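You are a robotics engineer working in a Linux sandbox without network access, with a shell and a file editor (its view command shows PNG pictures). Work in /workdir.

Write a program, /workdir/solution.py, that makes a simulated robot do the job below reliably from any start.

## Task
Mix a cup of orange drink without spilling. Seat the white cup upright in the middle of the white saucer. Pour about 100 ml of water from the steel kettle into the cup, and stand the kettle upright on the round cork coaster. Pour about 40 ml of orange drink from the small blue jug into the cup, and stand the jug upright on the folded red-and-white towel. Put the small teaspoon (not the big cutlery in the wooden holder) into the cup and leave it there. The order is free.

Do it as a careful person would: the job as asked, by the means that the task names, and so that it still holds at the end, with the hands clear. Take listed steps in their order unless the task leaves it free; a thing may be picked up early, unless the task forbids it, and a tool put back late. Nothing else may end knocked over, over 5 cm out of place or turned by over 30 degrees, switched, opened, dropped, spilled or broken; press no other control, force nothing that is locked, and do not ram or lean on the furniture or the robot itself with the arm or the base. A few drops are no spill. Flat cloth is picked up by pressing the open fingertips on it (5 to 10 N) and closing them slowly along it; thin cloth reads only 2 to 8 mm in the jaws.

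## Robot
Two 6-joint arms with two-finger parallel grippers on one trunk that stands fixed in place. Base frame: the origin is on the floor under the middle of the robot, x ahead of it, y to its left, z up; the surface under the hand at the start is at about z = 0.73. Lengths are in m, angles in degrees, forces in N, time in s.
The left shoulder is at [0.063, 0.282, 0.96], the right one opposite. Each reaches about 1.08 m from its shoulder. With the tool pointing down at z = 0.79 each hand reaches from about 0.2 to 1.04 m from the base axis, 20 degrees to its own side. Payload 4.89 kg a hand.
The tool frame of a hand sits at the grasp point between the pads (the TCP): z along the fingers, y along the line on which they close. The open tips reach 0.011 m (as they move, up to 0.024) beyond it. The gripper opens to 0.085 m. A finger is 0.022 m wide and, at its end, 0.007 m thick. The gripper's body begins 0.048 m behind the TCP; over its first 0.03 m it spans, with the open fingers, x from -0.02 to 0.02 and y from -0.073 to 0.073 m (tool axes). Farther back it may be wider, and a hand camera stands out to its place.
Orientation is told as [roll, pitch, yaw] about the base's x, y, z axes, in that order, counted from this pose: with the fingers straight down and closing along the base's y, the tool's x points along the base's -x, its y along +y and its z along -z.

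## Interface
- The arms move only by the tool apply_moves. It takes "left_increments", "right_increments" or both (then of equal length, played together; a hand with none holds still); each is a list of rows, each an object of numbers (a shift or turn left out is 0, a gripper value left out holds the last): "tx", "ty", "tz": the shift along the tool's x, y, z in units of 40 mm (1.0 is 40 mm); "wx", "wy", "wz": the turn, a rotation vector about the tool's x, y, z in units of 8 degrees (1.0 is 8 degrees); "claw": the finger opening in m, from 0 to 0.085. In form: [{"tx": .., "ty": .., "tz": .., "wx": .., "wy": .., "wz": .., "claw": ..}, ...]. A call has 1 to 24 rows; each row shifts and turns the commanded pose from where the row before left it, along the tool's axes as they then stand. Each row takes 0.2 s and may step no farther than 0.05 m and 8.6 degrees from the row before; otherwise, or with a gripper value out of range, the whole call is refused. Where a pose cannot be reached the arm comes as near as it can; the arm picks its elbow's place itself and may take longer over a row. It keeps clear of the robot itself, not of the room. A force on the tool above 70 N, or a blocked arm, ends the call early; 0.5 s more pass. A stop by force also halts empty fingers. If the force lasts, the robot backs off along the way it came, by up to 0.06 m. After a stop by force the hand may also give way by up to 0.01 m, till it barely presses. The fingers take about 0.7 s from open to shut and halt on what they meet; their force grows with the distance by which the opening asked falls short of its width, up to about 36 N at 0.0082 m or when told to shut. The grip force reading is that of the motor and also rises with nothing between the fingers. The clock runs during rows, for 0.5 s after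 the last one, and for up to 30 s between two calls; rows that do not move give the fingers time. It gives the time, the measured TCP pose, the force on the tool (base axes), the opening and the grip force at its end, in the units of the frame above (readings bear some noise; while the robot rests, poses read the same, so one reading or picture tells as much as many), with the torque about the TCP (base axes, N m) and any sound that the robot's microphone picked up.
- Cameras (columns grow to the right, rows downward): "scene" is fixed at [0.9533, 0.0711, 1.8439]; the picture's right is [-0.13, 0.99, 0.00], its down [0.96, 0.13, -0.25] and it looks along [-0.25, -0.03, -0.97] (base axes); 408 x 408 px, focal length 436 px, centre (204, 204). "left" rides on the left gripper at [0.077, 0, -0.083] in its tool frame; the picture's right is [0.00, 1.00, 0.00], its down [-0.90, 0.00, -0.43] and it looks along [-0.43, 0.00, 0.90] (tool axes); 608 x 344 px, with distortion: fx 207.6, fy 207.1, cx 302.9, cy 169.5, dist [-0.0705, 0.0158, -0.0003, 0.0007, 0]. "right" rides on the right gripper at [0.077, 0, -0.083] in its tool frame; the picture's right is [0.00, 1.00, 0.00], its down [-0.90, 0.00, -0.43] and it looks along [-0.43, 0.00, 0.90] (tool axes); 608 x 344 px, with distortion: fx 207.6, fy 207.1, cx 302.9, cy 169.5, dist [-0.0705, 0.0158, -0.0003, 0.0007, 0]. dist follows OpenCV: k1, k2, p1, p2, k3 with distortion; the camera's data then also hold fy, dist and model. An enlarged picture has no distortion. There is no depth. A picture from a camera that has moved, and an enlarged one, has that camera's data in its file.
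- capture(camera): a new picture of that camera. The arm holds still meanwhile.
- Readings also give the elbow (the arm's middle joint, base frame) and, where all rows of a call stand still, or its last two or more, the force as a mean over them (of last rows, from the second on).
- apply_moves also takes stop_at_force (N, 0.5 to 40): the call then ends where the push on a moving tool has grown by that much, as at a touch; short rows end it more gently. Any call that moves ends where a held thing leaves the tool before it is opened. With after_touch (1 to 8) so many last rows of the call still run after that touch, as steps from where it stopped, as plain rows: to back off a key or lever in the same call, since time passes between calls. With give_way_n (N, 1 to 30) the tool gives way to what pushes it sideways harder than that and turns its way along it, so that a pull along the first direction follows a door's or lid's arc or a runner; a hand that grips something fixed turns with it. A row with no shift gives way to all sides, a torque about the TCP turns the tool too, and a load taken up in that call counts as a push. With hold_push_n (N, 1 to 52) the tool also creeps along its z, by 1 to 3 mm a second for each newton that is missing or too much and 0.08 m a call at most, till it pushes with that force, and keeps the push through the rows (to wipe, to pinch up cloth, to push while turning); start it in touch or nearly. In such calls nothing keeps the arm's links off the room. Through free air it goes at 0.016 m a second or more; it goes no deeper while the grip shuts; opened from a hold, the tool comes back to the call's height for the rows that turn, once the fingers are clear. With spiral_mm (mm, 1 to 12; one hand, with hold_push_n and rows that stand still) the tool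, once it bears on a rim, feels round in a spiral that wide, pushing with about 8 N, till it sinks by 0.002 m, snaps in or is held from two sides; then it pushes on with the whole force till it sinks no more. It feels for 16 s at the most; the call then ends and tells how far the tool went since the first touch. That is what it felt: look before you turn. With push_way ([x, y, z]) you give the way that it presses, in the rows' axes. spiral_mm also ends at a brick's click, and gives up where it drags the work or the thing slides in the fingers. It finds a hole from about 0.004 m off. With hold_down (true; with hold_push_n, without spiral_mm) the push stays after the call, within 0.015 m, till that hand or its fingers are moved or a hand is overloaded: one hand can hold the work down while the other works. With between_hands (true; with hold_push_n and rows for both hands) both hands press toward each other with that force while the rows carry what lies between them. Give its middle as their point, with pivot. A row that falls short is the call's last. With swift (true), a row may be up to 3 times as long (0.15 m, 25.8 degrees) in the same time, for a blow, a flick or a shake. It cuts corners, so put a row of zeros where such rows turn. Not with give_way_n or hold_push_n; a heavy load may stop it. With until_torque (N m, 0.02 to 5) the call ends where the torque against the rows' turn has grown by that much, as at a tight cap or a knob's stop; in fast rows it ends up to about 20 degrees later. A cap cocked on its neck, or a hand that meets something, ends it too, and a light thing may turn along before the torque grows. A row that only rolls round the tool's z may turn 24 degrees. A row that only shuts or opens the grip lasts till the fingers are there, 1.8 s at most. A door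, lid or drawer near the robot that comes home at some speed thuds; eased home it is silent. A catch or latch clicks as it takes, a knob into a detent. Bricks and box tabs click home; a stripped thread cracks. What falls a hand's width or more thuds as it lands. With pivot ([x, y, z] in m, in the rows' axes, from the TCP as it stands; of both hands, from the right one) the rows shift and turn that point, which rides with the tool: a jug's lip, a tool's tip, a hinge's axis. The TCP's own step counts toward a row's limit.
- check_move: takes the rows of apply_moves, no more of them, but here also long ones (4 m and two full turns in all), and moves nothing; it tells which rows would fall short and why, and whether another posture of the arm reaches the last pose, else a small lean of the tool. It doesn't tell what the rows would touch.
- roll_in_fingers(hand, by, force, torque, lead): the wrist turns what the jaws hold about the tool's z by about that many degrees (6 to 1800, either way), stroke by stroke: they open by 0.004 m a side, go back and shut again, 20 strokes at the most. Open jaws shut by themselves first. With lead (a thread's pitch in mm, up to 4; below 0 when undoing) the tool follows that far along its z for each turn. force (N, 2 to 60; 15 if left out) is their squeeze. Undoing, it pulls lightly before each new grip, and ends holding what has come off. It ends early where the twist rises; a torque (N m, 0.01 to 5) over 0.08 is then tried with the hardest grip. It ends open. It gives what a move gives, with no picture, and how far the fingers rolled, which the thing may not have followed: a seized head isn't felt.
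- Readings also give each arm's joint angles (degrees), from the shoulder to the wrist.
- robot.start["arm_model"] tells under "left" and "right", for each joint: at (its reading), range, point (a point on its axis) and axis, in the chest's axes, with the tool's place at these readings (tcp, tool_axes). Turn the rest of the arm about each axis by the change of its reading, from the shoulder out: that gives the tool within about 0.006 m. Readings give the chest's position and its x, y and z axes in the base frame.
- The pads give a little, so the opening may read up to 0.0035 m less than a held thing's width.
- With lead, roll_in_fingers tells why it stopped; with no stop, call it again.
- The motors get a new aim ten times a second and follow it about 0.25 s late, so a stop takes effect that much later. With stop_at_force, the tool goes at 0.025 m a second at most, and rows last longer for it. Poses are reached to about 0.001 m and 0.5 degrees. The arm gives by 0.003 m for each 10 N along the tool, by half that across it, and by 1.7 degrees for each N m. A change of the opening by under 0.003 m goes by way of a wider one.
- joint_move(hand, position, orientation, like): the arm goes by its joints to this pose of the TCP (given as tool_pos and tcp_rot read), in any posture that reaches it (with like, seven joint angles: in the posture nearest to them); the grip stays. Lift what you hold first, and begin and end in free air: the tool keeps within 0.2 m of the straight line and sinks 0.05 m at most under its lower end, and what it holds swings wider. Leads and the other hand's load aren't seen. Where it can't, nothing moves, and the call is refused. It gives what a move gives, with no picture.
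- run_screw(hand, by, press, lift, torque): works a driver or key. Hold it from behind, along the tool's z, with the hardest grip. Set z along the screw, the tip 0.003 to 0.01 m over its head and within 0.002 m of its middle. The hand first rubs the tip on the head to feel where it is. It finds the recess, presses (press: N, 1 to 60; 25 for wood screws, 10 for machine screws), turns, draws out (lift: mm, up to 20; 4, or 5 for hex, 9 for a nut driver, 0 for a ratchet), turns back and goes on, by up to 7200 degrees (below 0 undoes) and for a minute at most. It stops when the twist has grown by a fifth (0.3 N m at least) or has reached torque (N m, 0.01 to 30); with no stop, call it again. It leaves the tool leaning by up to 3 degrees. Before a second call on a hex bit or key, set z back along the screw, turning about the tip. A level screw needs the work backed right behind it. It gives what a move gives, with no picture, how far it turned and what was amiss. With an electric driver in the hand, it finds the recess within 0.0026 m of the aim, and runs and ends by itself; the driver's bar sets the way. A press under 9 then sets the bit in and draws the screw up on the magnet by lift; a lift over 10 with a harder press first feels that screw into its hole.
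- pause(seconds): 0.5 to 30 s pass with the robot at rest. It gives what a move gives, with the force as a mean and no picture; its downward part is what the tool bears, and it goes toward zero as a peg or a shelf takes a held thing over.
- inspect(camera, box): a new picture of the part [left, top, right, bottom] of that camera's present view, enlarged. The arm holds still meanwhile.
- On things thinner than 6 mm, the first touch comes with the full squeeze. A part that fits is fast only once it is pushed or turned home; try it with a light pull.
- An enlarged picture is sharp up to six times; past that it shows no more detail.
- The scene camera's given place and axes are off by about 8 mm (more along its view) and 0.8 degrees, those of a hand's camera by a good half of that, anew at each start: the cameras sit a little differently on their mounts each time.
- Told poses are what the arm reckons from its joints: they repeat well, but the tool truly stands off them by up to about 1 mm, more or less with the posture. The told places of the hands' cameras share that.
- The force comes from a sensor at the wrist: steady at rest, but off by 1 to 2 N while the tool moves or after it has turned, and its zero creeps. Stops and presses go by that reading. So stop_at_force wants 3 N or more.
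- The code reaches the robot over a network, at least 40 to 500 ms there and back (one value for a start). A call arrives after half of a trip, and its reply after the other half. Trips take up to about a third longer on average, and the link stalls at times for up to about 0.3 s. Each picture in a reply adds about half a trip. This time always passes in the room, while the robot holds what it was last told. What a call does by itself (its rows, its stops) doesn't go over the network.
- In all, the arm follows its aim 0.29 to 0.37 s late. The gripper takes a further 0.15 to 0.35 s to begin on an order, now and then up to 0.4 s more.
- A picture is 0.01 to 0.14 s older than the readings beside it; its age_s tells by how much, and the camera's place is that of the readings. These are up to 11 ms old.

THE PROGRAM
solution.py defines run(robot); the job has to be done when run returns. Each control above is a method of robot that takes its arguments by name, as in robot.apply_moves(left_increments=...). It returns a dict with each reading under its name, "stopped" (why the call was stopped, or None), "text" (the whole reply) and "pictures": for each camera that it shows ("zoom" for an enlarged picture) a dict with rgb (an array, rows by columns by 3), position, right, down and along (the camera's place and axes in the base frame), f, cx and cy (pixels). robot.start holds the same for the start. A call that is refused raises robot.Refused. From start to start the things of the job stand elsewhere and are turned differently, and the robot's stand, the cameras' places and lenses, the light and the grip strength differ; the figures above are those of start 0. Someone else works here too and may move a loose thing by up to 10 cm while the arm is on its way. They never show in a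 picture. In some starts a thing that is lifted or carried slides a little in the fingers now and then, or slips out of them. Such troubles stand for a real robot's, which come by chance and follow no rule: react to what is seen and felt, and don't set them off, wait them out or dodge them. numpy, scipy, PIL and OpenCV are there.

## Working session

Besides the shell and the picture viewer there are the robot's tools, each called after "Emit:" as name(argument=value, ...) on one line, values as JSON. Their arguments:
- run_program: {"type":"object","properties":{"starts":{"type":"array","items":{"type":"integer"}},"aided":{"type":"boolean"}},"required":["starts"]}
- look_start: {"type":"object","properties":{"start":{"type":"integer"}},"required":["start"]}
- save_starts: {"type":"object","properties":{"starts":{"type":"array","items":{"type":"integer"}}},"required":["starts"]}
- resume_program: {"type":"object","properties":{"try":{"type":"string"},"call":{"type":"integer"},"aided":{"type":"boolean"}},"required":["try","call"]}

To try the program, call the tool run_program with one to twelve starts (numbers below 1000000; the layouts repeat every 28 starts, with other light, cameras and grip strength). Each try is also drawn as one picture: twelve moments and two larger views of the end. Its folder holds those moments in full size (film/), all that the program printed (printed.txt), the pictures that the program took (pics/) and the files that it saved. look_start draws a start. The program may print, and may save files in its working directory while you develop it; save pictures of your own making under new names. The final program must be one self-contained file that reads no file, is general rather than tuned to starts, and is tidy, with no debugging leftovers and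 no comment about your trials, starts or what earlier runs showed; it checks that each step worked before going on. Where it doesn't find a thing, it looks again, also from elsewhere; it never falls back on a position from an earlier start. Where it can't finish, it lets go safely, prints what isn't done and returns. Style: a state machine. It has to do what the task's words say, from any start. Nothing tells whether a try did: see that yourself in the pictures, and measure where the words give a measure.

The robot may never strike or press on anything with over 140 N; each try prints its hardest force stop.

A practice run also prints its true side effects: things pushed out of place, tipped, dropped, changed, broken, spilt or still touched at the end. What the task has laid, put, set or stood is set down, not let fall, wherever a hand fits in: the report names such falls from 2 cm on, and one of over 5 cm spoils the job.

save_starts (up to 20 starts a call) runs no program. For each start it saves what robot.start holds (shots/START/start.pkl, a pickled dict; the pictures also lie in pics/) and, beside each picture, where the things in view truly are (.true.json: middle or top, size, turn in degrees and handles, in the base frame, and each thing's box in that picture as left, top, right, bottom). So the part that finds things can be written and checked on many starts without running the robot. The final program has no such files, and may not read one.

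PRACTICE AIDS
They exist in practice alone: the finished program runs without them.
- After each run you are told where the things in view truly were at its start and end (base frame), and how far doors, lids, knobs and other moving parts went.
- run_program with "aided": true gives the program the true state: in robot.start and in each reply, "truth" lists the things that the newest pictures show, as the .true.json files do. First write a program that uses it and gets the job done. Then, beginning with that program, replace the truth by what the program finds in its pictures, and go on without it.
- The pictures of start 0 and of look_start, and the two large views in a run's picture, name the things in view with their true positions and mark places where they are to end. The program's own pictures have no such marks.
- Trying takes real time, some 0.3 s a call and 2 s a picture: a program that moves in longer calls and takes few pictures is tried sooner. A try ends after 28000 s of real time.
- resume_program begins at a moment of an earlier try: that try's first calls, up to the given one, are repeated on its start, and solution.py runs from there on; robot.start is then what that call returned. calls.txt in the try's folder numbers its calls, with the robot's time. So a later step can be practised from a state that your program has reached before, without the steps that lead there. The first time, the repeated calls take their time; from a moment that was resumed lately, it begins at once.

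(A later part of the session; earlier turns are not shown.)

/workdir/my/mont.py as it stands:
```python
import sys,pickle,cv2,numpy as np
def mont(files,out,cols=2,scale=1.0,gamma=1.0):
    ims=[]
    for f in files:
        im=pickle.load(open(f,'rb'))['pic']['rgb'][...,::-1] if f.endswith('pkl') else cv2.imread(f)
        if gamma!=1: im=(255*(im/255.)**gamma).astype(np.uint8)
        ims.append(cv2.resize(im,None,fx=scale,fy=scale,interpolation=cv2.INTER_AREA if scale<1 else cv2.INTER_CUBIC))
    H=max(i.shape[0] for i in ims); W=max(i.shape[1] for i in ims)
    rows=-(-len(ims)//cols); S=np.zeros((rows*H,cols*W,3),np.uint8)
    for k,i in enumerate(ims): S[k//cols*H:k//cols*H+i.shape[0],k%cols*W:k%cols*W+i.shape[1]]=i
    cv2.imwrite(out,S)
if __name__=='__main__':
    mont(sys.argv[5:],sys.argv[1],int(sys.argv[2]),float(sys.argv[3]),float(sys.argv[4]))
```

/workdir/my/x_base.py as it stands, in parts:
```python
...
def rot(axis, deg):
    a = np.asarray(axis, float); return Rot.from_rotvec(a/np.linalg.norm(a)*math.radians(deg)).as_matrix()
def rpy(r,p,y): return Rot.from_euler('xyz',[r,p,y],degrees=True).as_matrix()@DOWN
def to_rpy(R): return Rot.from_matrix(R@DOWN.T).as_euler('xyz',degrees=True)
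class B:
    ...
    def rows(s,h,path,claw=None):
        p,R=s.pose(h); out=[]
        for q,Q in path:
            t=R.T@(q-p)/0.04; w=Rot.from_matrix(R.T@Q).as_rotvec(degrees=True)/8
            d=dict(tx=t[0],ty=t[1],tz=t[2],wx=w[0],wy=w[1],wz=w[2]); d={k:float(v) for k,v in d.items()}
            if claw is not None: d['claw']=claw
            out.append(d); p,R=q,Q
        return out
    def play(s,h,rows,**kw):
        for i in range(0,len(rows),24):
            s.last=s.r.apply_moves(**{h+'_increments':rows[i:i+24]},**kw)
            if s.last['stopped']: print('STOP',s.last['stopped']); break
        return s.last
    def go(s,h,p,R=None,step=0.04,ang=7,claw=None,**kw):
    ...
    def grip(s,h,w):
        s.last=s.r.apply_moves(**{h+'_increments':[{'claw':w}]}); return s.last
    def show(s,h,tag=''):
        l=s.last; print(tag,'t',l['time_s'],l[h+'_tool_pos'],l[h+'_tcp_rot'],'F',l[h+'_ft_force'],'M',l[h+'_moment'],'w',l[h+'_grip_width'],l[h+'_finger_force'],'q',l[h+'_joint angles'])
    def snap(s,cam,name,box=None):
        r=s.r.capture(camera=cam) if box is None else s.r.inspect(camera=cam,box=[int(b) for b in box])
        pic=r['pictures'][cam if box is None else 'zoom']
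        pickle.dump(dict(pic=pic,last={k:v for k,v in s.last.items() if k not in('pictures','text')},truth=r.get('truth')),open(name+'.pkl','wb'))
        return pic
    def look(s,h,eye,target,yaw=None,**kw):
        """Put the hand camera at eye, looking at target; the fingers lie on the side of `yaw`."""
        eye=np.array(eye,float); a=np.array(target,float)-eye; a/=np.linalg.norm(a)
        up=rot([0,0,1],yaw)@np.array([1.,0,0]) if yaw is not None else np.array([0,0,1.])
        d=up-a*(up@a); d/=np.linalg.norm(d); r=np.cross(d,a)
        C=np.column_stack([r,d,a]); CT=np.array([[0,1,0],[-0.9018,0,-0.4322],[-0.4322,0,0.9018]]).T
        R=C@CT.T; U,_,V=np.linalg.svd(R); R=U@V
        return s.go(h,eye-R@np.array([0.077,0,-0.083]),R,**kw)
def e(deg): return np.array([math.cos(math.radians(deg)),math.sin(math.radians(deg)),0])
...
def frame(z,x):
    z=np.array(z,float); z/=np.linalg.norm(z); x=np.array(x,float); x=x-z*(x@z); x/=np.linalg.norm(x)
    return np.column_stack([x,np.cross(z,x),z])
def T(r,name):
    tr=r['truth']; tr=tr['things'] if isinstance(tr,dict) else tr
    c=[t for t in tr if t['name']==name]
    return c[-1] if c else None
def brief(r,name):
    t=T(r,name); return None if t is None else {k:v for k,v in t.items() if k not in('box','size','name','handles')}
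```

View /workdir/runs/004_start24/film.png

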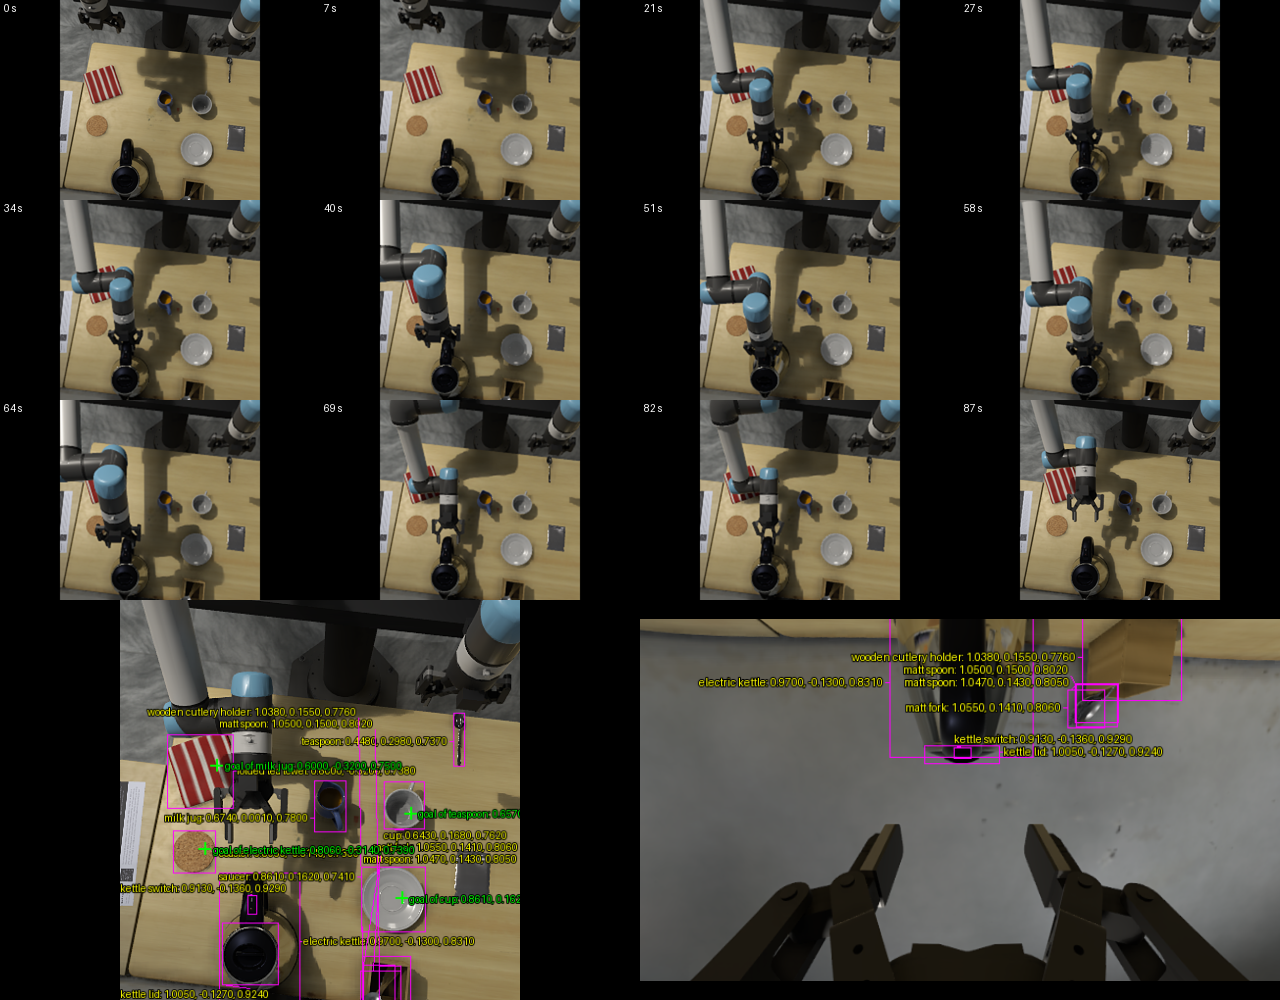

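```bash
cd /workdir; cat > my/e3.py <<'E'
def run(robot):
    b=B(robot); h='right'
    k=T(robot.start,'electric kettle'); u=e(k['yaw']); ax=np.array(k['centre'])-0.0365*u; ax[2]=0.73
    def st(tag):
        l=b.last; t=T(l,'electric kettle'); print(tag,'F',l[h+'_ft_force'],'M',l[h+'_moment'],'w',l[h+'_grip_width'],l[h+'_finger_force'],'rot',l[h+'_tcp_rot'],t and (t['tilt'],t['yaw'],t['foot_top_z']))
    def test(name,r,z,pitch,roll,deep=0.005,back=0.07):
        n=np.cross(Z,u); a=math.radians(pitch)
        R=rot(n,-roll)@frame(n*math.cos(a)-Z*math.sin(a),-Z)
        p=ax+u*r+Z*z+R[:,2]*deep
        b.go(h,p-R[:,2]*back+Z*0.1,R,claw=0.06)
        b.go(h,p-R[:,2]*back,R); b.go(h,p,R,step=0.015); print(name,r,z,pitch,roll,b.last[h+'_joint angles']); st(' at')
        b.grip(h,0); st(' grip')
        b.go(h,p+Z*0.06,R,step=0.005); st(' lift')
        b.last=robot.pause(seconds=3); st(' wait')
        b.snap('left',name,[40,170,240,330])
        b.go(h,p,R,step=0.005); st(' down'); b.grip(h,0.06)
        b.go(h,p-R[:,2]*back,R); b.go(h,p-R[:,2]*back+Z*0.1,R)
        k=T(b.last,'electric kettle'); u[:]=e(k['yaw']); ax[:]=np.array(k['centre'])-0.0365*u; ax[2]=0.73
    b.go('left',[0.62,0.1,1.05],rpy(0,-35,0))
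    test('a',0.148,0.12,25,0)
    test('b',0.147,0.145,25,0)
    test('c',0.135,0.172,25,45)
    test('d',0.148,0.115,50,0)
    test('e',0.143,0.16,25,25)
E
cat my/x_base.py my/e3.py > solution.py
```

```text
(no output)
```

Emit:
run_program(starts=[22], aided=true)

```text
start 22: the program ran to its end; ended at 113 s after 56 calls; force stops 0; side effects: none; picture: runs/005_start22/film.png
truly, at the start (base frame, m): cup middle [0.571, 0.101, 0.762], turned 147.0 degrees; saucer top [0.761, 0.147, 0.735], turned -19.0 degrees; electric kettle middle [0.898, -0.18, 0.831], turned -95.0 degrees; coaster middle [0.694, -0.117, 0.733], turned -126.0 degrees; milk jug middle [0.38, -0.016, 0.78], turned -33.0 degrees; folded tea towel middle [0.501, -0.313, 0.738], turned 52.0 degrees; teaspoon middle [0.472, 0.237, 0.737], turned -11.0 degrees; kettle switch middle [0.893, -0.237, 0.929], turned to -0.0 degrees (shut 0.0, open 14.0); kettle lid middle [0.901, -0.146, 0.924], turned to -0.0 degrees (shut 0.0, open 82.0); silver sachet middle [0.737, 0.298, 0.733]; saucer middle [0.761, 0.147, 0.741], turned -19.0 degrees; car leaflet middle [0.759, -0.602, 0.729], its own corners [[0.896, -0.483, 0.729], [0.601, -0.512, 0.729], [0.622, -0.721, 0.729], [0.917, -0.692, 0.73]], 100% lying open
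truly, at the end (base frame, m): cup middle [0.571, 0.101, 0.762], turned 147.0 degrees; saucer top [0.761, 0.147, 0.735], turned -19.0 degrees; electric kettle middle [0.883, -0.207, 0.831], turned -64.0 degrees; coaster middle [0.694, -0.117, 0.733], turned -126.0 degrees; milk jug middle [0.38, -0.016, 0.78], turned -33.0 degrees; folded tea towel middle [0.501, -0.313, 0.738], turned 52.0 degrees; teaspoon middle [0.472, 0.237, 0.737], turned -11.0 degrees; kettle switch middle [0.908, -0.257, 0.929], turned to 0.0 degrees (shut 0.0, open 14.0); kettle lid middle [0.868, -0.175, 0.924], turned to -0.0 degrees (shut 0.0, open 82.0); saucer middle [0.761, 0.147, 0.741], turned -19.0 degrees; silver sachet middle [0.737, 0.298, 0.733]; car leaflet middle [0.759, -0.602, 0.729], its own corners [[0.896, -0.483, 0.729], [0.601, -0.512, 0.729], [0.622, -0.721, 0.729], [0.917, -0.692, 0.73]], 100% lying open
truly, parts that move: kettle switch turns from 0 (shut) to 14 (open) degrees: -0 at the start, -0 to -0 on the way, 0 at the end; kettle lid turns from 0 (shut) to 82 (open) degrees: -0 at the start, -0 to -0 on the way, -0 at the end
.6, 2.7, -13.7] M [-1.84, -0.14, -0.32] w 0.0331 32.8 rot [2.3, -64.4, -11.3] (8, -85.0, [0.758, 0.999])
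off right 0.0025 2.0 [2.0, 54.7, 0.0, 89.1, 208.0, 98.7, 6.3]
 down F [0.1, 2.4, 0.2] M [-0.74, -0.07, -0.1] w 0.0304 32.7 rot [4.4, -64.4, -12.6] (0, -86.0, [0.73, 0.933])
off right 0.0046 2.2 [4.5, 48.6, 0.0, 99.9, 213.7, 103.5, 3.9]
c 0.135 0.172 25 45 [5.6, 58.6, 0.0, 82.1, 212.2, 110.0, -41.5]
 at F [-0.4, 3.0, -1.0] M [-0.19, -0.2, -0.37] w 0.0597 0.0 rot [-67.2, -39.7, 59.6] (0, -87.0, [0.73, 0.933])
 grip F [-0.8, 4.7, -4.0] M [-0.65, -0.49, -0.21] w 0.0275 32.4 rot [-67.9, -39.7, 60.4] (0, -87.0, [0.73, 0.935])
 lift F [-1.1, 3.0, -14.0] M [-1.64, -0.37, -0.34] w 0.0275 32.7 rot [-66.5, -39.8, 59.1] (12, -90.0, [0.757, 1.015])
 wait F [-0.9, 2.6, -13.7] M [-1.65, -0.43, -0.32] w 0.0281 32.5 rot [-65.9, -40.2, 58.6] (12, -90.0, [0.758, 1.016])
off right 0.0043 2.1 [5.2, 57.9, 0.0, 82.8, 212.4, 108.6, -39.6]
 down F [-3.2, 1.6, -1.8] M [-0.41, -0.61, -0.01] w 0.0255 32.8 rot [-66.4, -41.9, 59.4] (4, -91.0, [0.729, 0.946])
off right 0.0043 2.7 [8.3, 52.8, 0.0, 93.1, 217.4, 113.4, -43.0]
d 0.148 0.115 50 0 [-2.2, 50.9, 0.0, 81.7, 172.4, 86.8, -4.1]
 at F [-0.9, 2.3, -1.3] M [-0.26, -0.23, -0.2] w 0.0597 0.0 rot [-0.2, -39.9, 3.1] (0, -87.0, [0.73, 0.933])
 grip F [-0.1, 5.9, -1.1] M [-0.22, -0.18, -0.25] w 0.0296 32.6 rot [0.1, -40.0, 3.0] (0, -87.0, [0.73, 0.933])
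 lift F [-0.3, 2.4, -14.7] M [-1.98, -0.81, -0.22] w 0.0287 32.4 rot [-0.2, -39.8, 3.2] (8, -73.0, [0.77, 1.004])
 wait F [-0.7, 2.7, -14.0] M [-1.99, -0.79, -0.24] w 0.0287 31.9 rot [-0.2, -39.8, 3.2] (8, -73.0, [0.769, 1.004])
off right 0.0055 2.8 [-3.0, 50.3, 0.0, 82.4, 172.9, 83.9, -3.0]
 down F [-2.3, -0.6, -1.1] M [-0.44, -1.0, -0.01] w 0.0281 32.5 rot [3.6, -40.5, 1.0] (5, -74.0, [0.727, 0.95])
e 0.143 0.16 25 25 [-4.9, 56.4, 0.0, 84.6, 207.2, 74.7, -33.7]
 at F [0.0, 2.5, -0.4] M [-0.16, -0.11, -0.27] w 0.0603 0.1 rot [-47.3, -55.1, 64.5] (0, -67.0, [0.73, 0.933])
 grip F [-1.9, 4.2, -0.7] M [-0.08, -0.25, -0.16] w 0.0307 32.4 rot [-47.2, -55.2, 64.9] (0, -66.0, [0.73, 0.933])
 lift F [0.1, 2.9, -15.1] M [-1.28, -1.0, -0.36] w 0.0328 31.9 rot [-48.6, -54.9, 65.5] (19, -66.0, [0.724, 1.014])
 wait F [0.0, 2.3, -14.7] M [-1.27, -0.95, -0.28] w 0.0328 32.4 rot [-48.4, -55.1, 65.4] (19, -66.0, [0.725, 1.014])
off right 0.006 4.5 [-5.8, 55.5, 0.0, 85.0, 206.2, 72.1, -30.4]
 down F [1.2, -1.3, 0.7] M [0.93, 0.06, -0.19] w 0.0296 32.8 rot [-41.7, -58.2, 60.1] (3, -65.0, [0.729, 0.946])
```

```bash
cd /workdir; head -16 runs/005_start22/printed.txt | cut -c1-200; cd runs/005_start22;  python3 ../../my/mont.py ../../my/m.png 3 0.8 0.6 a.pkl b.pkl c.pkl d.pkl e.pkl
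```

```text
a 0.148 0.12 25 0 [1.2, 57.7, 0.0, 89.0, 211.6, 95.4, 2.5]
 at F [-0.1, 2.8, -0.2] M [-0.18, -0.07, -0.34] w 0.06 0.2 rot [-0.1, -65.1, -4.7] (0, -95.0, [0.73, 0.933])
 grip F [-0.4, 4.2, 0.4] M [-0.1, -0.14, -0.45] w 0.0275 32.8 rot [0.4, -65.1, -5.0] (0, -95.0, [0.73, 0.933])
 lift F [0.3, 2.9, -13.7] M [-1.78, 0.04, -0.36] w 0.0339 33.1 rot [-1.3, -64.7, -3.9] (15, -96.0, [0.726, 0.994])
 wait F [-0.6, 3.5, -13.5] M [-1.83, 0.0, -0.46] w 0.0339 33.3 rot [-0.1, -64.7, -5.0] (15, -96.0, [0.728, 0.995])
off right 0.0066 2.0 [0.8, 57.1, 0.0, 89.3, 211.7, 94.2, 4.1]
 down F [-1.6, 2.1, 6.6] M [-0.61, -0.01, -0.17] w 0.0287 32.3 rot [4.7, -65.3, -9.1] (0, -99.0, [0.73, 0.933])
off right 0.0077 2.6 [2.8, 51.2, 0.0, 100.5, 216.4, 98.6, 1.3]
b 0.147 0.145 25 0 [2.5, 55.3, 0.0, 88.7, 208.4, 100.3, 4.8]
 at F [-0.7, 3.3, 0.7] M [-0.19, 0.03, -0.4] w 0.0603 0.1 rot [-0.1, -64.9, -8.8] (0, -99.0, [0.73, 0.933])
 grip F [-1.6, 1.8, -0.3] M [-0.84, -0.21, -0.34] w 0.0304 30.1 rot [-2.7, -65.2, -6.2] (0, -98.0, [0.73, 0.933])
 lift F [-0.7, 2.7, -13.5] M [-1.85, -0.12, -0.35] w 0.0331 33.2 rot [1.5, -64.6, -10.6] (8, -85.0, [0.757, 0.999])
 wait F [-0.6, 2.7, -13.7] M [-1.84, -0.14, -0.32] w 0.0331 32.8 rot [2.3, -64.4, -11.3] (8, -85.0, [0.758, 0.999])
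off right 0.0025 2.0 [2.0, 54.7, 0.0, 89.1, 208.0, 98.7, 6.3]
 down F [0.1, 2.4, 0.2] M [-0.74, -0.07, -0.1] w 0.0304 32.7 rot [4.4, -64.4, -12.6] (0, -86.0, [0.73, 0.933])
off right 0.0046 2.2 [4.5, 48.6, 0.0, 99.9, 213.7, 103.5, 3.9]
```

View /workdir/my/m.png

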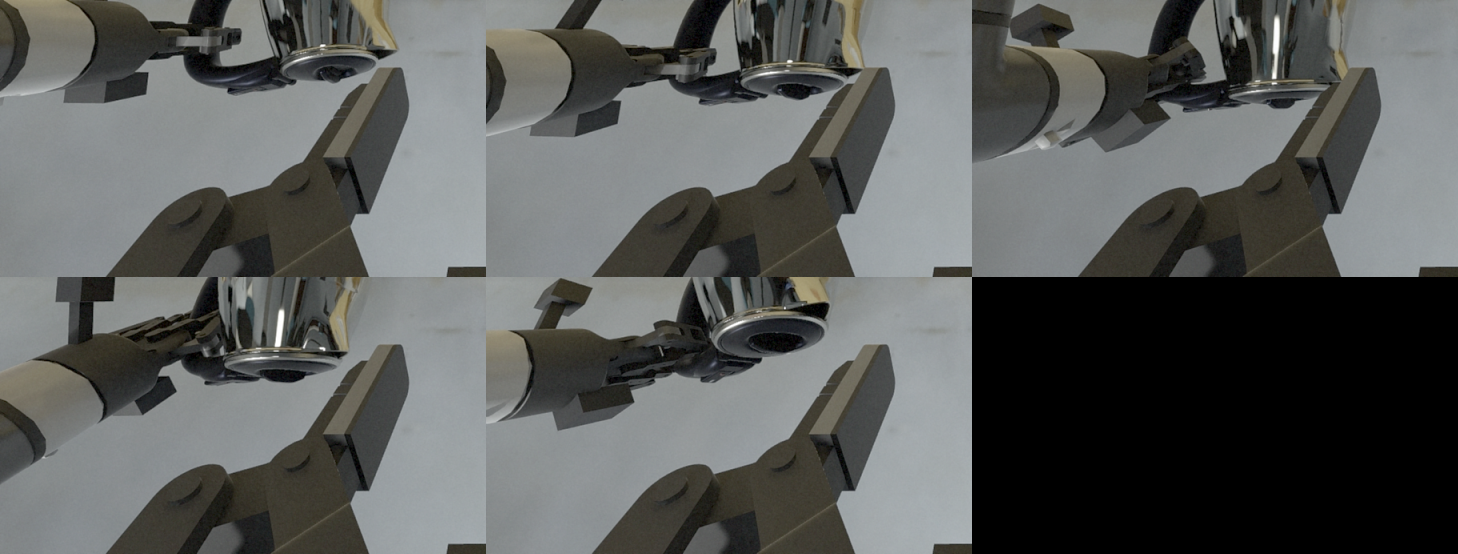

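```bash
cd /workdir; cat >> my/x_base.py <<'E'
LIM=np.array([[-170,170],[-95,112],[2,164],[-66,273],[-170,170],[-175,175]],float)
def fk(h,q):
    s=1 if h=='right' else -1
    q1,q2,q4,q5,q6,q7=np.radians(q); ph=s*q1
    f=np.array([math.cos(ph),math.sin(ph),0]); l=np.array([-f[1],f[0],0]); S=np.array([0.06,-0.42*s,0.96])
    E=S+0.425*(math.sin(q2)*f+math.cos(q2)*Z)+0.007*s*l
    W1=E+0.392*(math.sin(q2+q4)*f+math.cos(q2+q4)*Z); b=q2+q4-q5
    w=math.cos(b)*f-math.sin(b)*Z; n=-(math.cos(b)*Z+math.sin(b)*f)
    z=math.sin(q6)*n+math.cos(q6)*s*l; W=W1+0.127*s*l+0.1*w
    x=rot(z,math.degrees(s*q7))@(-w)
    return W+0.242*z,frame(z,x)
def ik(h,p,R,flip):
    s=1 if h=='right' else -1; S=np.array([0.06,-0.42*s,0.96]); z=R[:,2]
    d=np.array(p)-0.242*z-S; ph=math.atan2(d[1],d[0])-s*math.asin(0.134/math.hypot(d[0],d[1]))
    f=np.array([math.cos(ph),math.sin(ph),0]); l=np.array([-f[1],f[0],0])
    q6=math.acos(np.clip(s*z@l,-1,1))*(-1 if flip else 1); n=(z-math.cos(q6)*s*l)/math.sin(q6); w=np.cross(n,l)
    b=math.atan2(-w[2],w@f); a=d-0.1*w; X,Y=a@f,a[2]
    c=(X*X+Y*Y-0.425**2-0.392**2)/(2*0.425*0.392)
    if abs(c)>1: return None
    q4=math.acos(c); q2=math.atan2(X,Y)-math.atan2(0.392*math.sin(q4),0.425+0.392*c)
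    q7=s*math.atan2(np.cross(-w,R[:,0])@z,-w@R[:,0])
    q=np.degrees([s*ph,q2,q4,q2+q4-b,q6,q7]); q[3]=(q[3]+76.5)%360-76.5
    return q
def q6(r,h): q=r[h+'_joint angles']; return np.array(q[:2]+q[3:])
def q7(q): q=[float(v) for v in q]; return q[:2]+[0.0]+q[2:]
def jmove(b,h,q):
    p,R=fk(h,q); b.last=b.r.joint_move(hand=h,position=p.tolist(),orientation=to_rpy(R).tolist(),like=q7(q)); return b.last
def jpath(b,h,q,deg=6):
    q0=q6(b.last,h); n=math.ceil(np.abs(q-q0).max()/deg*1.6)
    b.play(h,b.rows(h,[fk(h,q0+(q-q0)*k/n) for k in range(1,n+1)]))
E
cat > my/t.py <<'E'
exec(open('my/x_base.py').read())
for s in (0,5):
  d=pickle.load(open(f'shots/{s}/start.pkl','rb'))
  for h in ('left','right'):
    q=q6(d,h); p,R=fk(h,q); print(p,d[h+'_tool_pos'],to_rpy(R),ik(h,p,R,0),q)
print(fk('right',[5.6, 58.6, 82.1, 212.2, 110.0, -41.5]),rpy(-67.2, -39.7, 59.6))
print(fk('left',[-30.3, 31.7, 101.1, 120.5, 55.8, -111.7]),rpy(0.4, -36.1, -77.7))
print(ik('right',[0.89,-0.29,0.87],frame([1,0,0],Z),1),ik('right',[0.7,-0.29,1.1],frame([1,0,0],Z),1))
E
python3 my/t.py
cat > my/e4.py <<'E'
def run(robot):
    b=B(robot); h='right'
    k=T(robot.start,'electric kettle'); u=e(k['yaw']); ax=np.array(k['centre'])-0.0365*u; ax[2]=0.73
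    def st(tag):
        l=b.last; t=T(l,'electric kettle'); print(tag,'F',l[h+'_ft_force'],'M',l[h+'_moment'],'w',l[h+'_grip_width'],l[h+'_finger_force'],t and (t['tilt'],t['yaw'],t['foot_top_z']))
    def test(name,r,z,deep,roll=0,back=0.08):
        n=np.cross(Z,u)
        R=rot(n,-roll)@frame(n,Z)
        p=ax+u*r+Z*z+R[:,2]*deep
        b.go(h,p-R[:,2]*back,R,claw=0.06); b.go(h,p,R,step=0.015); print(name,r,z,deep,roll,b.last[h+'_joint angles']); st(' at')
        b.grip(h,0); st(' grip')
        b.go(h,p+Z*0.06,R,step=0.005); st(' lift')
        b.last=robot.pause(seconds=3); st(' wait')
        b.snap('right',name)
        b.go(h,p+Z*0.002,R,step=0.005); st(' down'); b.grip(h,0.06)
        b.go(h,p-R[:,2]*back,R)
        k=T(b.last,'electric kettle'); u[:]=e(k['yaw']); ax[:]=np.array(k['centre'])-0.0365*u; ax[2]=0.73
    b.go('left',[0.62,0.2,1.05],rpy(0,-35,0))
    q=ik(h,[0.7,-0.29,1.1],frame([1,0,0],Z),1)
    try: jmove(b,h,q); b.show(h,'jm')
    except robot.Refused as ex:
        print('refused',ex); jpath(b,h,q); b.show(h,'jp')
    test('a',0.147,0.145,0.0)
    test('b',0.147,0.145,0.012)
    test('c',0.147,0.145,0.022)
    test('d',0.147,0.14,0.03)
    test('e',0.148,0.11,0.025)
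E
cat my/x_base.py my/e4.py > solution.py
```

```text
[0.56702372 0.29792888 1.08630221] [0.5673, 0.2975, 1.0864] [-0.09770553 -0.10224299  0.09999991] [-1.4  2.1 96.2 98.4 89.9 -1.3] [-1.4  2.1 96.2 98.4 89.9 -1.3]
[ 0.53486934 -0.16818632  1.12491702] [0.5349, -0.1681, 1.1248] [ 3.41141853e-15  0.00000000e+00 -1.02049268e-15] [13.5  3.9 88.6 92.5 90.  13.5] [13.5  3.9 88.6 92.5 90.  13.5]
[0.56469909 0.28776092 1.09768574] [0.5645, 0.2874, 1.0978] [-3.50357977e-15  0.00000000e+00  1.00000000e-01] [-0.2  2.  94.6 96.6 90.  -0.1] [-0.2  2.  94.6 96.6 90.  -0.1]
[ 0.53262457 -0.17336127  1.05006031] [0.5328, -0.1736, 1.0505] [ 3.41843575e-15  0.00000000e+00 -9.13689746e-16] [ 13.    4.7  98.8 103.5  90.   13. ] [ 13.    4.7  98.8 103.5  90.   13. ]
(array([ 0.90933276, -0.28524539,  0.90075924]), array([[-0.38964436, -0.03616539,  0.92025504],
       [-0.66385009,  0.70361712, -0.2534285 ],
       [-0.63834186, -0.70965837, -0.29816884]])) [[-0.38934215 -0.03625621  0.92037936]
 [-0.66361763  0.70399276 -0.25299373]
 [-0.63876782 -0.7092811  -0.29815432]]
(array([0.68492805, 0.47243169, 0.8383916 ]), array([[-0.17186047,  0.97631025,  0.13146208],
       [ 0.78962551,  0.21631468, -0.57419467],
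       [-0.58902932,  0.00512445, -0.80809541]])) [[-0.1721264   0.9761455   0.13233468]
 [ 0.78944294  0.21704411 -0.57417044]
 [-0.58919636  0.00564079 -0.80797019]]
[ -0.39006377  47.16833828  88.19433381  45.36267209 -89.60993623
   0.        ] [ -0.57679503   6.69341721 110.9876228   27.68104002 -89.42320497
   0.        ]
```

Emit:
run_program(starts=[22], aided=true)

```text
start 22: the program ran to its end; ended at 100 s after 47 calls; force stops 0; side effects: none; picture: runs/006_start22/film.png
truly, at the start (base frame, m): cup middle [0.571, 0.101, 0.762], turned 147.0 degrees; saucer top [0.761, 0.147, 0.735], turned -19.0 degrees; electric kettle middle [0.898, -0.18, 0.831], turned -95.0 degrees; coaster middle [0.694, -0.117, 0.733], turned -126.0 degrees; milk jug middle [0.38, -0.016, 0.78], turned -33.0 degrees; folded tea towel middle [0.501, -0.313, 0.738], turned 52.0 degrees; teaspoon middle [0.472, 0.237, 0.737], turned -11.0 degrees; kettle switch middle [0.893, -0.237, 0.929], turned to -0.0 degrees (shut 0.0, open 14.0); kettle lid middle [0.901, -0.146, 0.924], turned to -0.0 degrees (shut 0.0, open 82.0); silver sachet middle [0.737, 0.298, 0.733]; saucer middle [0.761, 0.147, 0.741], turned -19.0 degrees; car leaflet middle [0.759, -0.602, 0.729], its own corners [[0.896, -0.483, 0.729], [0.601, -0.512, 0.729], [0.622, -0.721, 0.729], [0.917, -0.692, 0.73]], 100% lying open
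truly, at the end (base frame, m): cup middle [0.571, 0.101, 0.762], turned 147.0 degrees; saucer top [0.761, 0.147, 0.735], turned -19.0 degrees; electric kettle middle [0.885, -0.205, 0.831], turned -93.0 degrees; coaster middle [0.694, -0.117, 0.733], turned -126.0 degrees; milk jug middle [0.38, -0.016, 0.78], turned -33.0 degrees; folded tea towel middle [0.501, -0.313, 0.738], turned 52.0 degrees; teaspoon middle [0.472, 0.237, 0.737], turned -11.0 degrees; kettle switch middle [0.882, -0.262, 0.929], turned to 0.0 degrees (shut 0.0, open 14.0); kettle lid middle [0.887, -0.17, 0.924], turned to -0.0 degrees (shut 0.0, open 82.0); car leaflet middle [0.759, -0.602, 0.729], its own corners [[0.896, -0.483, 0.729], [0.601, -0.512, 0.729], [0.622, -0.721, 0.729], [0.917, -0.692, 0.73]], 100% lying open; saucer middle [0.761, 0.147, 0.741], turned -19.0 degrees; silver sachet middle [0.737, 0.298, 0.733]; matt fork middle [1.005, 0.107, 0.806], turned -51.0 degrees; matt spoon middle [0.997, 0.109, 0.805], turned -35.0 degrees
truly, parts that move: kettle switch turns from 0 (shut) to 14 (open) degrees: -0 at the start, -0 to -0 on the way, 0 at the end; kettle lid turns from 0 (shut) to 82 (open) degrees: -0 at the start, -0 to -0 on the way, -0 at the end
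p F [-0.4, 2.4, 1.0] M [-0.93, 0.28, -0.16] w 0.0304 30.1 (0, -95.0, [0.73, 0.933])
off right 0.0025 1.8 [0.7, 42.4, 0.0, 84.9, 37.4, -95.6, 1.8]
 lift F [-1.3, 2.1, -12.7] M [-1.58, 0.11, -0.29] w 0.0377 28.0 (10, -97.0, [0.754, 1.003])
 wait F [-1.9, 1.0, -12.3] M [-1.49, 0.16, -0.14] w 0.038 27.6 (11, -97.0, [0.75, 1.003])
off right 0.0017 1.7 [0.9, 47.6, 0.0, 85.7, 43.2, -95.8, 1.7]
 down F [-2.9, -1.7, -5.3] M [-0.48, 0.11, 0.19] w 0.0319 28.5 (1, -98.0, [0.729, 0.94])
c 0.147 0.145 0.022 0 [1.5, 48.9, 0.0, 83.6, 42.6, -99.8, -0.2]
 at F [-1.8, 2.2, 1.0] M [0.07, 0.22, -0.26] w 0.0603 0.0 (0, -98.0, [0.73, 0.933])
 grip F [-0.8, 2.5, 0.5] M [-0.41, 0.1, -0.09] w 0.0293 26.0 (0, -98.0, [0.73, 0.933])
 lift F [-1.4, 1.7, -12.8] M [-1.7, 0.03, -0.2] w 0.0319 24.9 (4, -97.0, [0.775, 1.0])
 wait F [-1.3, 2.0, -12.6] M [-1.7, 0.06, -0.25] w 0.0325 24.9 (4, -97.0, [0.774, 1.0])
off right 0.0018 2.3 [1.4, 48.5, 0.0, 83.6, 42.2, -99.3, 2.3]
 down F [-1.9, -1.5, -5.3] M [-0.53, -0.03, -0.02] w 0.0316 25.0 (2, -96.0, [0.729, 0.94])
off right 0.0014 2.2 [2.9, 42.0, 0.0, 98.6, 50.8, -100.7, -2.3]
d 0.147 0.14 0.03 0 [0.3, 49.6, 0.0, 82.9, 42.6, -96.3, 0.1]
 at F [-2.2, 2.5, 0.3] M [0.05, 0.13, -0.31] w 0.0603 0.0 (0, -96.0, [0.73, 0.933])
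 grip F [-1.9, 4.5, 1.5] M [-0.75, 0.12, -0.25] w 0.0284 21.2 (0, -95.0, [0.73, 0.933])
off right 0.0021 1.4 [-0.1, 44.3, 0.0, 82.1, 36.0, -95.7, 1.4]
 lift F [-1.5, 1.6, -13.5] M [-1.74, -0.24, -0.22] w 0.0339 18.3 (5, -93.0, [0.773, 0.999])
 wait F [-2.1, 1.6, -13.3] M [-1.73, -0.21, -0.21] w 0.0339 18.0 (5, -93.0, [0.773, 0.999])
off right 0.0022 2.3 [-0.1, 49.0, 0.0, 83.3, 42.0, -95.5, 2.3]
 down F [-2.6, -1.3, -4.5] M [-0.41, 0.07, 0.2] w 0.0325 18.7 (2, -93.0, [0.729, 0.94])
off right 0.0007 2.6 [1.1, 42.6, 0.0, 98.5, 51.7, -97.2, -2.6]
e 0.148 0.11 0.025 0 [-1.6, 51.5, 0.0, 84.9, 46.3, -91.6, 0.0]
 at F [-1.6, 1.8, 0.6] M [0.05, 0.15, -0.24] w 0.0603 0.0 (0, -93.0, [0.73, 0.933])
 grip F [-0.3, 3.2, 0.8] M [0.47, 0.13, -0.22] w 0.0287 20.5 (0, -93.0, [0.73, 0.933])
off right 0.0015 1.4 [-1.7, 45.8, 0.0, 85.3, 41.3, -91.1, -1.4]
 lift F [-1.9, 1.6, -11.7] M [-1.33, -0.12, -0.24] w 0.0348 17.8 (15, -94.0, [0.728, 0.991])
 wait F [-1.8, 2.0, -10.3] M [-1.25, -0.01, -0.27] w 0.0351 18.2 (15, -94.0, [0.728, 0.991])
off right 0.0028 2.1 [-1.6, 51.0, 0.0, 85.1, 45.9, -91.4, 2.1]
 down F [-0.5, -0.3, 1.7] M [0.01, 0.16, -0.28] w 0.0264 21.9 (0, -93.0, [0.73, 0.933])
off right 0.0023 2.4 [-1.3, 45.0, 0.0, 100.6, 55.6, -91.8, -2.4]
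```

```bash
cd /workdir; head -9 runs/006_start22/printed.txt | cut -c1-300; cd runs/006_start22;  python3 ../../my/mont.py ../../my/m.png 2 1 0.5 a.pkl b.pkl c.pkl d.pkl
```

```text
solution.py:112: UserWarning: Gimbal lock detected. Setting third angle to zero since it is not possible to uniquely determine all angles.
  try: jmove(b,h,q); b.show(h,'jm')
jm t 6.3 [0.7004, -0.2904, 1.0998] [-102.1, 89.9, 78.0] F [-0.9, 0.7, 0.9] M [0.06, 0.22, -0.1] w 0.0853 0.0 q [-0.7, 6.7, 0.0, 111.0, 27.7, -89.2, 0.1]
a 0.147 0.145 0.0 0 [1.7, 47.1, 0.0, 87.4, 44.6, -96.8, -0.4]
 at F [-1.5, 0.7, 1.3] M [0.07, 0.27, -0.07] w 0.0603 0.2 (0, -95.0, [0.73, 0.933])
 grip F [-1.4, 3.8, 1.4] M [-0.78, 0.33, -0.22] w 0.0275 32.8 (0, -95.0, [0.73, 0.933])
off right 0.0026 1.4 [1.6, 41.7, 0.0, 86.4, 38.2, -97.0, 1.3]
 lift F [-1.1, 1.9, -12.3] M [-1.64, 0.39, -0.26] w 0.0319 33.1 (6, -95.0, [0.771, 0.997])
 wait F [-1.4, 1.8, -11.9] M [-1.64, 0.46, -0.23] w 0.0319 32.7 (6, -95.0, [0.771, 0.997])
```

View /workdir/my/m.png

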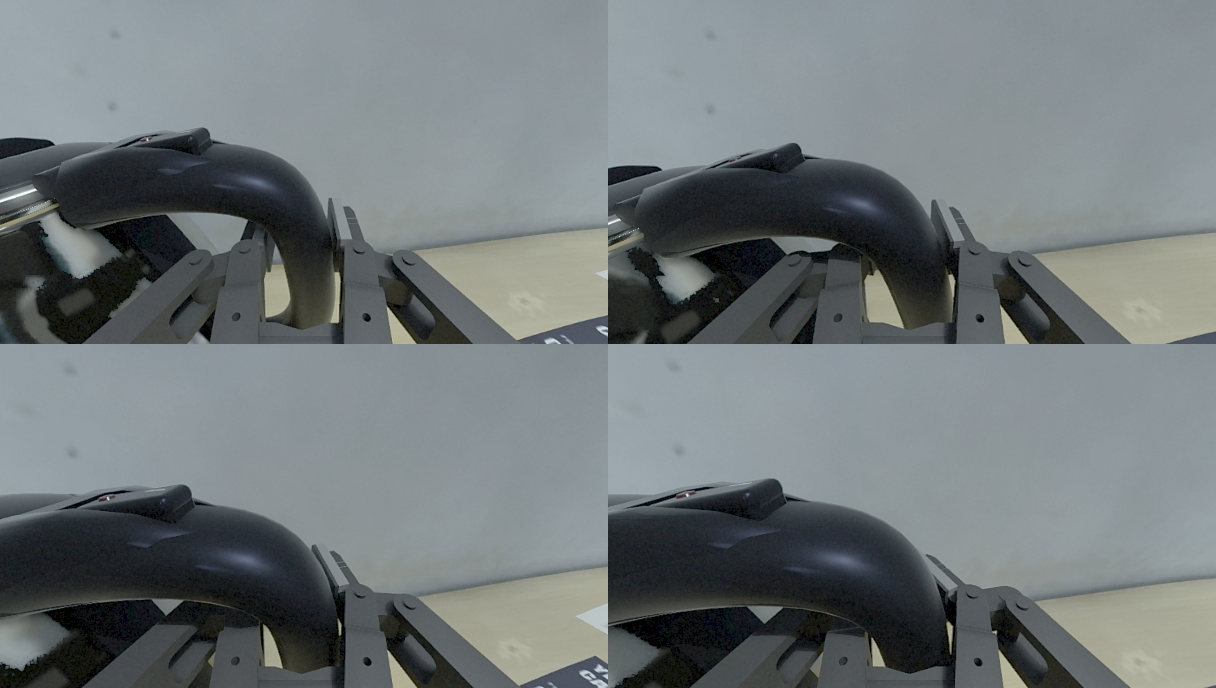

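```bash
cd /workdir; cat >> my/x_base.py <<'E'
def H(p,R):
    M=np.eye(4); M[:3,:3]=R; M[:3,3]=p; return M
def goH(b,h,M,**kw): return b.go(h,M[:3,3],M[:3,:3],**kw)
def pathH(b,h,Ms,**kw): return b.play(h,b.rows(h,[(M[:3,3],M[:3,:3]) for M in Ms]),**kw)
def vessel_pose(lip_local,lip,yaw,tilt):
    R=rot(Z,yaw)@rot([0,1,0],-tilt); return H(np.array(lip)-R@np.array(lip_local),R)
def cup_to_saucer(b,robot,h='left',side=90):
    c=T(robot.start,'cup'); s=T(robot.start,'saucer'); sp=np.array(s.get('top',s.get('centre'))); sp[2]=0.735
    ax=np.array(c['centre'])-0.015*e(c['yaw']); ax[2]=0.73
    u=e(side); R=frame(-Z-0.14*u,np.cross(Z,u)*(1 if np.cross(Z,u)[0]<0 else -1))
    p=ax+u*0.043+Z*0.054
    b.go(h,p+Z*0.08,R,claw=0.035); b.go(h,p,R,step=0.015); b.grip(h,0); b.show(h,'cupgrip')
    b.go(h,p+Z*0.06,R,step=0.01); b.show(h,'cuplift'); print(brief(b.last,'cup'))
    q=p+sp-ax; b.go(h,q+Z*0.06,R); b.go(h,q-Z*0.005,R,step=0.005,stop_at_force=4); b.show(h,'cupdown'); b.grip(h,0.03)
    b.go(h,q+Z*0.1,R); print(brief(b.last,'cup'))
    return sp
E
cat > my/e5.py <<'E'
def run(robot):
    b=B(robot); h='right'
    sp=cup_to_saucer(b,robot,side=30)
    k=T(robot.start,'electric kettle'); u=e(k['yaw']); ax=np.array(k['centre'])-0.0365*u; ax[2]=0.73
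    def st(tag):
        l=b.last; t=T(l,'electric kettle'); print(tag,l['time_s'],'F',l[h+'_ft_force'],'M',l[h+'_moment'],'w',l[h+'_grip_width'],t and (t['tilt'],t['yaw'],t['centre']),l.get('sound'))
    b.look('left',sp+[-0.12,0.10,0.22],sp+[0,0,0.05],-40); b.show('left')
    b.snap('left','empty',[200,110,405,230])
    jmove(b,h,ik(h,[0.7,-0.29,1.1],frame([1,0,0],Z),1))
    K=H(ax,rot(Z,k['yaw'])); G=H([0.147,0.022,0.145],frame([0,1,0],Z))
    goH(b,h,K@G@H([0,0,-0.09],np.eye(3)),claw=0.06); goH(b,h,K@G,step=0.015); b.grip(h,0); st('grip')
    goH(b,h,H(Z*0.06,np.eye(3))@K@G,step=0.005); st('lift')
    L=[-0.08,0,0.187]; yaw=-90
    def P(t,back=0.02):
        z=max(0.035+0.187*math.cos(math.radians(t))+0.007,0.069+0.035)
        return vessel_pose(L,sp+e(yaw)*back+Z*z,yaw,t)@G
    goH(b,h,P(0,0.12),step=0.015,ang=2); st('over')
    for t in (10,20,30,35,40,45,48,51,54,56,58,60,62):
        goH(b,h,P(t,max(0.025,0.12-t*0.003)),step=0.005,ang=1); b.last=robot.pause(seconds=1); st(t)
        if t>=40: b.snap('left','p%d'%t,[150,85,455,255]); print(brief(b.last,'cup'))
    goH(b,h,P(30,0.03),step=0.01,ang=3); st('back')
    b.snap('left','full',[200,110,405,230])
    print(b.last['text'][-300:]); print(b.last['truth'])
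E
cat my/x_base.py my/e5.py > solution.py
```

```text
(no output)
```

Emit:
run_program(starts=[22], aided=true)

```text
start 22: the program ran to its end; ended at 86 s after 53 calls; force stops 0; side effects: kettle is still touched; picture: runs/007_start22/film.png
truly, at the start (base frame, m): cup middle [0.571, 0.101, 0.762], turned 147.0 degrees; saucer top [0.761, 0.147, 0.735], turned -19.0 degrees; electric kettle middle [0.898, -0.18, 0.831], turned -95.0 degrees; coaster middle [0.694, -0.117, 0.733], turned -126.0 degrees; milk jug middle [0.38, -0.016, 0.78], turned -33.0 degrees; folded tea towel middle [0.501, -0.313, 0.738], turned 52.0 degrees; teaspoon middle [0.472, 0.237, 0.737], turned -11.0 degrees; kettle switch middle [0.893, -0.237, 0.929], turned to -0.0 degrees (shut 0.0, open 14.0); kettle lid middle [0.901, -0.146, 0.924], turned to -0.0 degrees (shut 0.0, open 82.0); silver sachet middle [0.737, 0.298, 0.733]; saucer middle [0.761, 0.147, 0.741], turned -19.0 degrees; car leaflet middle [0.759, -0.602, 0.729], its own corners [[0.896, -0.483, 0.729], [0.601, -0.512, 0.729], [0.622, -0.721, 0.729], [0.917, -0.692, 0.73]], 100% lying open
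truly, at the end (base frame, m): cup middle [0.749, 0.157, 0.767], turned 146.0 degrees; saucer top [0.761, 0.147, 0.735], turned -19.0 degrees; electric kettle middle [0.763, -0.033, 0.923], turned -97.0 degrees; coaster middle [0.694, -0.117, 0.733], turned -126.0 degrees; milk jug middle [0.38, -0.016, 0.78], turned -33.0 degrees; folded tea towel middle [0.501, -0.313, 0.738], turned 52.0 degrees; teaspoon middle [0.472, 0.237, 0.737], turned -11.0 degrees; kettle switch middle [0.767, -0.026, 1.036], turned to -0.0 degrees (shut 0.0, open 14.0); kettle lid middle [0.776, 0.047, 0.981], turned to -0.0 degrees (shut 0.0, open 82.0); saucer middle [0.761, 0.147, 0.741], turned -19.0 degrees; silver sachet middle [0.737, 0.298, 0.733]; wooden cutlery holder middle [0.988, 0.121, 0.776], turned -91.0 degrees; matt spoon middle [0.997, 0.109, 0.805], turned -35.0 degrees; matt spoon middle [1.0, 0.116, 0.802], turned -41.0 degrees; matt fork middle [1.005, 0.107, 0.806], turned -51.0 degrees
truly, parts that move: kettle switch turns from 0 (shut) to 14 (open) degrees: -0 at the start, -0 to -0 on the way, -0 at the end; kettle lid turns from 0 (shut) to 82 (open) degrees: -0 at the start, -0 to -0 on the way, -0 at the end
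[0.0003, 0.0, 1.0]]
[{'name': 'cup', 'centre': [0.749, 0.157, 0.767], 'size': [0.122, 0.092, 0.064], 'yaw': 146.0, 'tilt': 0, 'foot_top_z': [0.735, 0.8]}, {'name': 'saucer', 'top': [0.761, 0.147, 0.735], 'size': [0.075, 0.075], 'yaw': -19.0}, {'name': 'electric kettle', 'centre': [0.763, -0.033, 0.923], 'size': [0.247, 0.174, 0.203], 'yaw': -97.0, 'tilt': 34, 'foot_top_z': [0.768, 1.078], 'handles': [[0.753, -0.115, 0.995]]}, {'name': 'coaster', 'centre': [0.694, -0.117, 0.733], 'size': [0.1, 0.1, 0.006], 'yaw': -126.0, 'tilt': 0, 'foot_top_z': [0.73, 0.736]}, {'name': 'milk jug', 'centre': [0.38, -0.016, 0.78], 'size': [0.115, 0.075, 0.1], 'yaw': -33.0, 'tilt': 0, 'foot_top_z': [0.73, 0.83], 'handles': [[0.425, -0.045, 0.794]]}, {'name': 'folded tea towel', 'centre': [0.501, -0.313, 0.738], 'size': [0.158, 0.164, 0.017], 'yaw': 52.0, 'tilt': 0, 'foot_top_z': [0.729, 0.747]}, {'name': 'teaspoon', 'centre': [0.472, 0.237, 0.737], 'size': [0.14, 0.029, 0.014], 'yaw': -11.0, 'tilt': 0, 'foot_top_z': [0.73, 0.744], 'handles': [[0.453, 0.241, 0.737]]}, {'name': 'kettle switch', 'centre': [0.767, -0.026, 1.036], 'handles': [[0.766, -0.032, 1.045]], 'moves': 'turns', 'axis': [0.99, -0.14, -0.02], 'pivot': [0.768, -0.014, 1.024], 'now': -0.0, 'shut_open': [0.0, 14.0]}, {'name': 'kettle lid', 'centre': [0.776, 0.046, 0.981], 'handles': [[0.777, 0.052, 0.99]], 'moves': 'turns', 'axis': [0.99, -0.14, -0.02], 'pivot': [0.771, 0.003, 1.011], 'now': -0.0, 'shut_open': [0.0, 82.0]}, {'name': 'saucer', 'centre': [0.761, 0.147, 0.741], 'size': [0.146, 0.146, 0.022], 'yaw': -19.0, 'tilt': 0, 'foot_top_z': [0.73, 0.752]}, {'name': 'silver sachet', 'centre': [0.737, 0.298, 0.733], 'corners': [[0.795, 0.257, 0.732], [0.796, 0.337, 0.732], [0.679, 0.339, 0.733], [0.678, 0.259, 0.732]], 'top_z':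 0.737}, {'name': 'wooden cutlery holder', 'centre': [0.988, 0.121, 0.776], 'size': [0.084, 0.084, 0.092], 'yaw': -91.0, 'tilt': 0, 'foot_top_z': [0.73, 0.822]}, {'name': 'matt spoon', 'centre': [0.997, 0.109, 0.805], 'size': [0.175, 0.039, 0.018], 'yaw': -35.0, 'tilt': 48, 'foot_top_z': [0.733, 0.877], 'handles': [[0.984, 0.118, 0.787]]}, {'name': 'matt spoon', 'centre': [1.0, 0.116, 0.802], 'size': [0.175, 0.039, 0.018], 'yaw': -41.0, 'tilt': 46, 'foot_top_z': [0.731, 0.872], 'handles': [[0.987, 0.127, 0.785]]}, {'name': 'matt fork', 'centre': [1.005, 0.107, 0.806], 'size': [0.182, 0.025, 0.02], 'yaw': -51.0, 'tilt': 42, 'foot_top_z': [0.737, 0.875], 'handles': [[0.994, 0.12, 0.786]]}]
```

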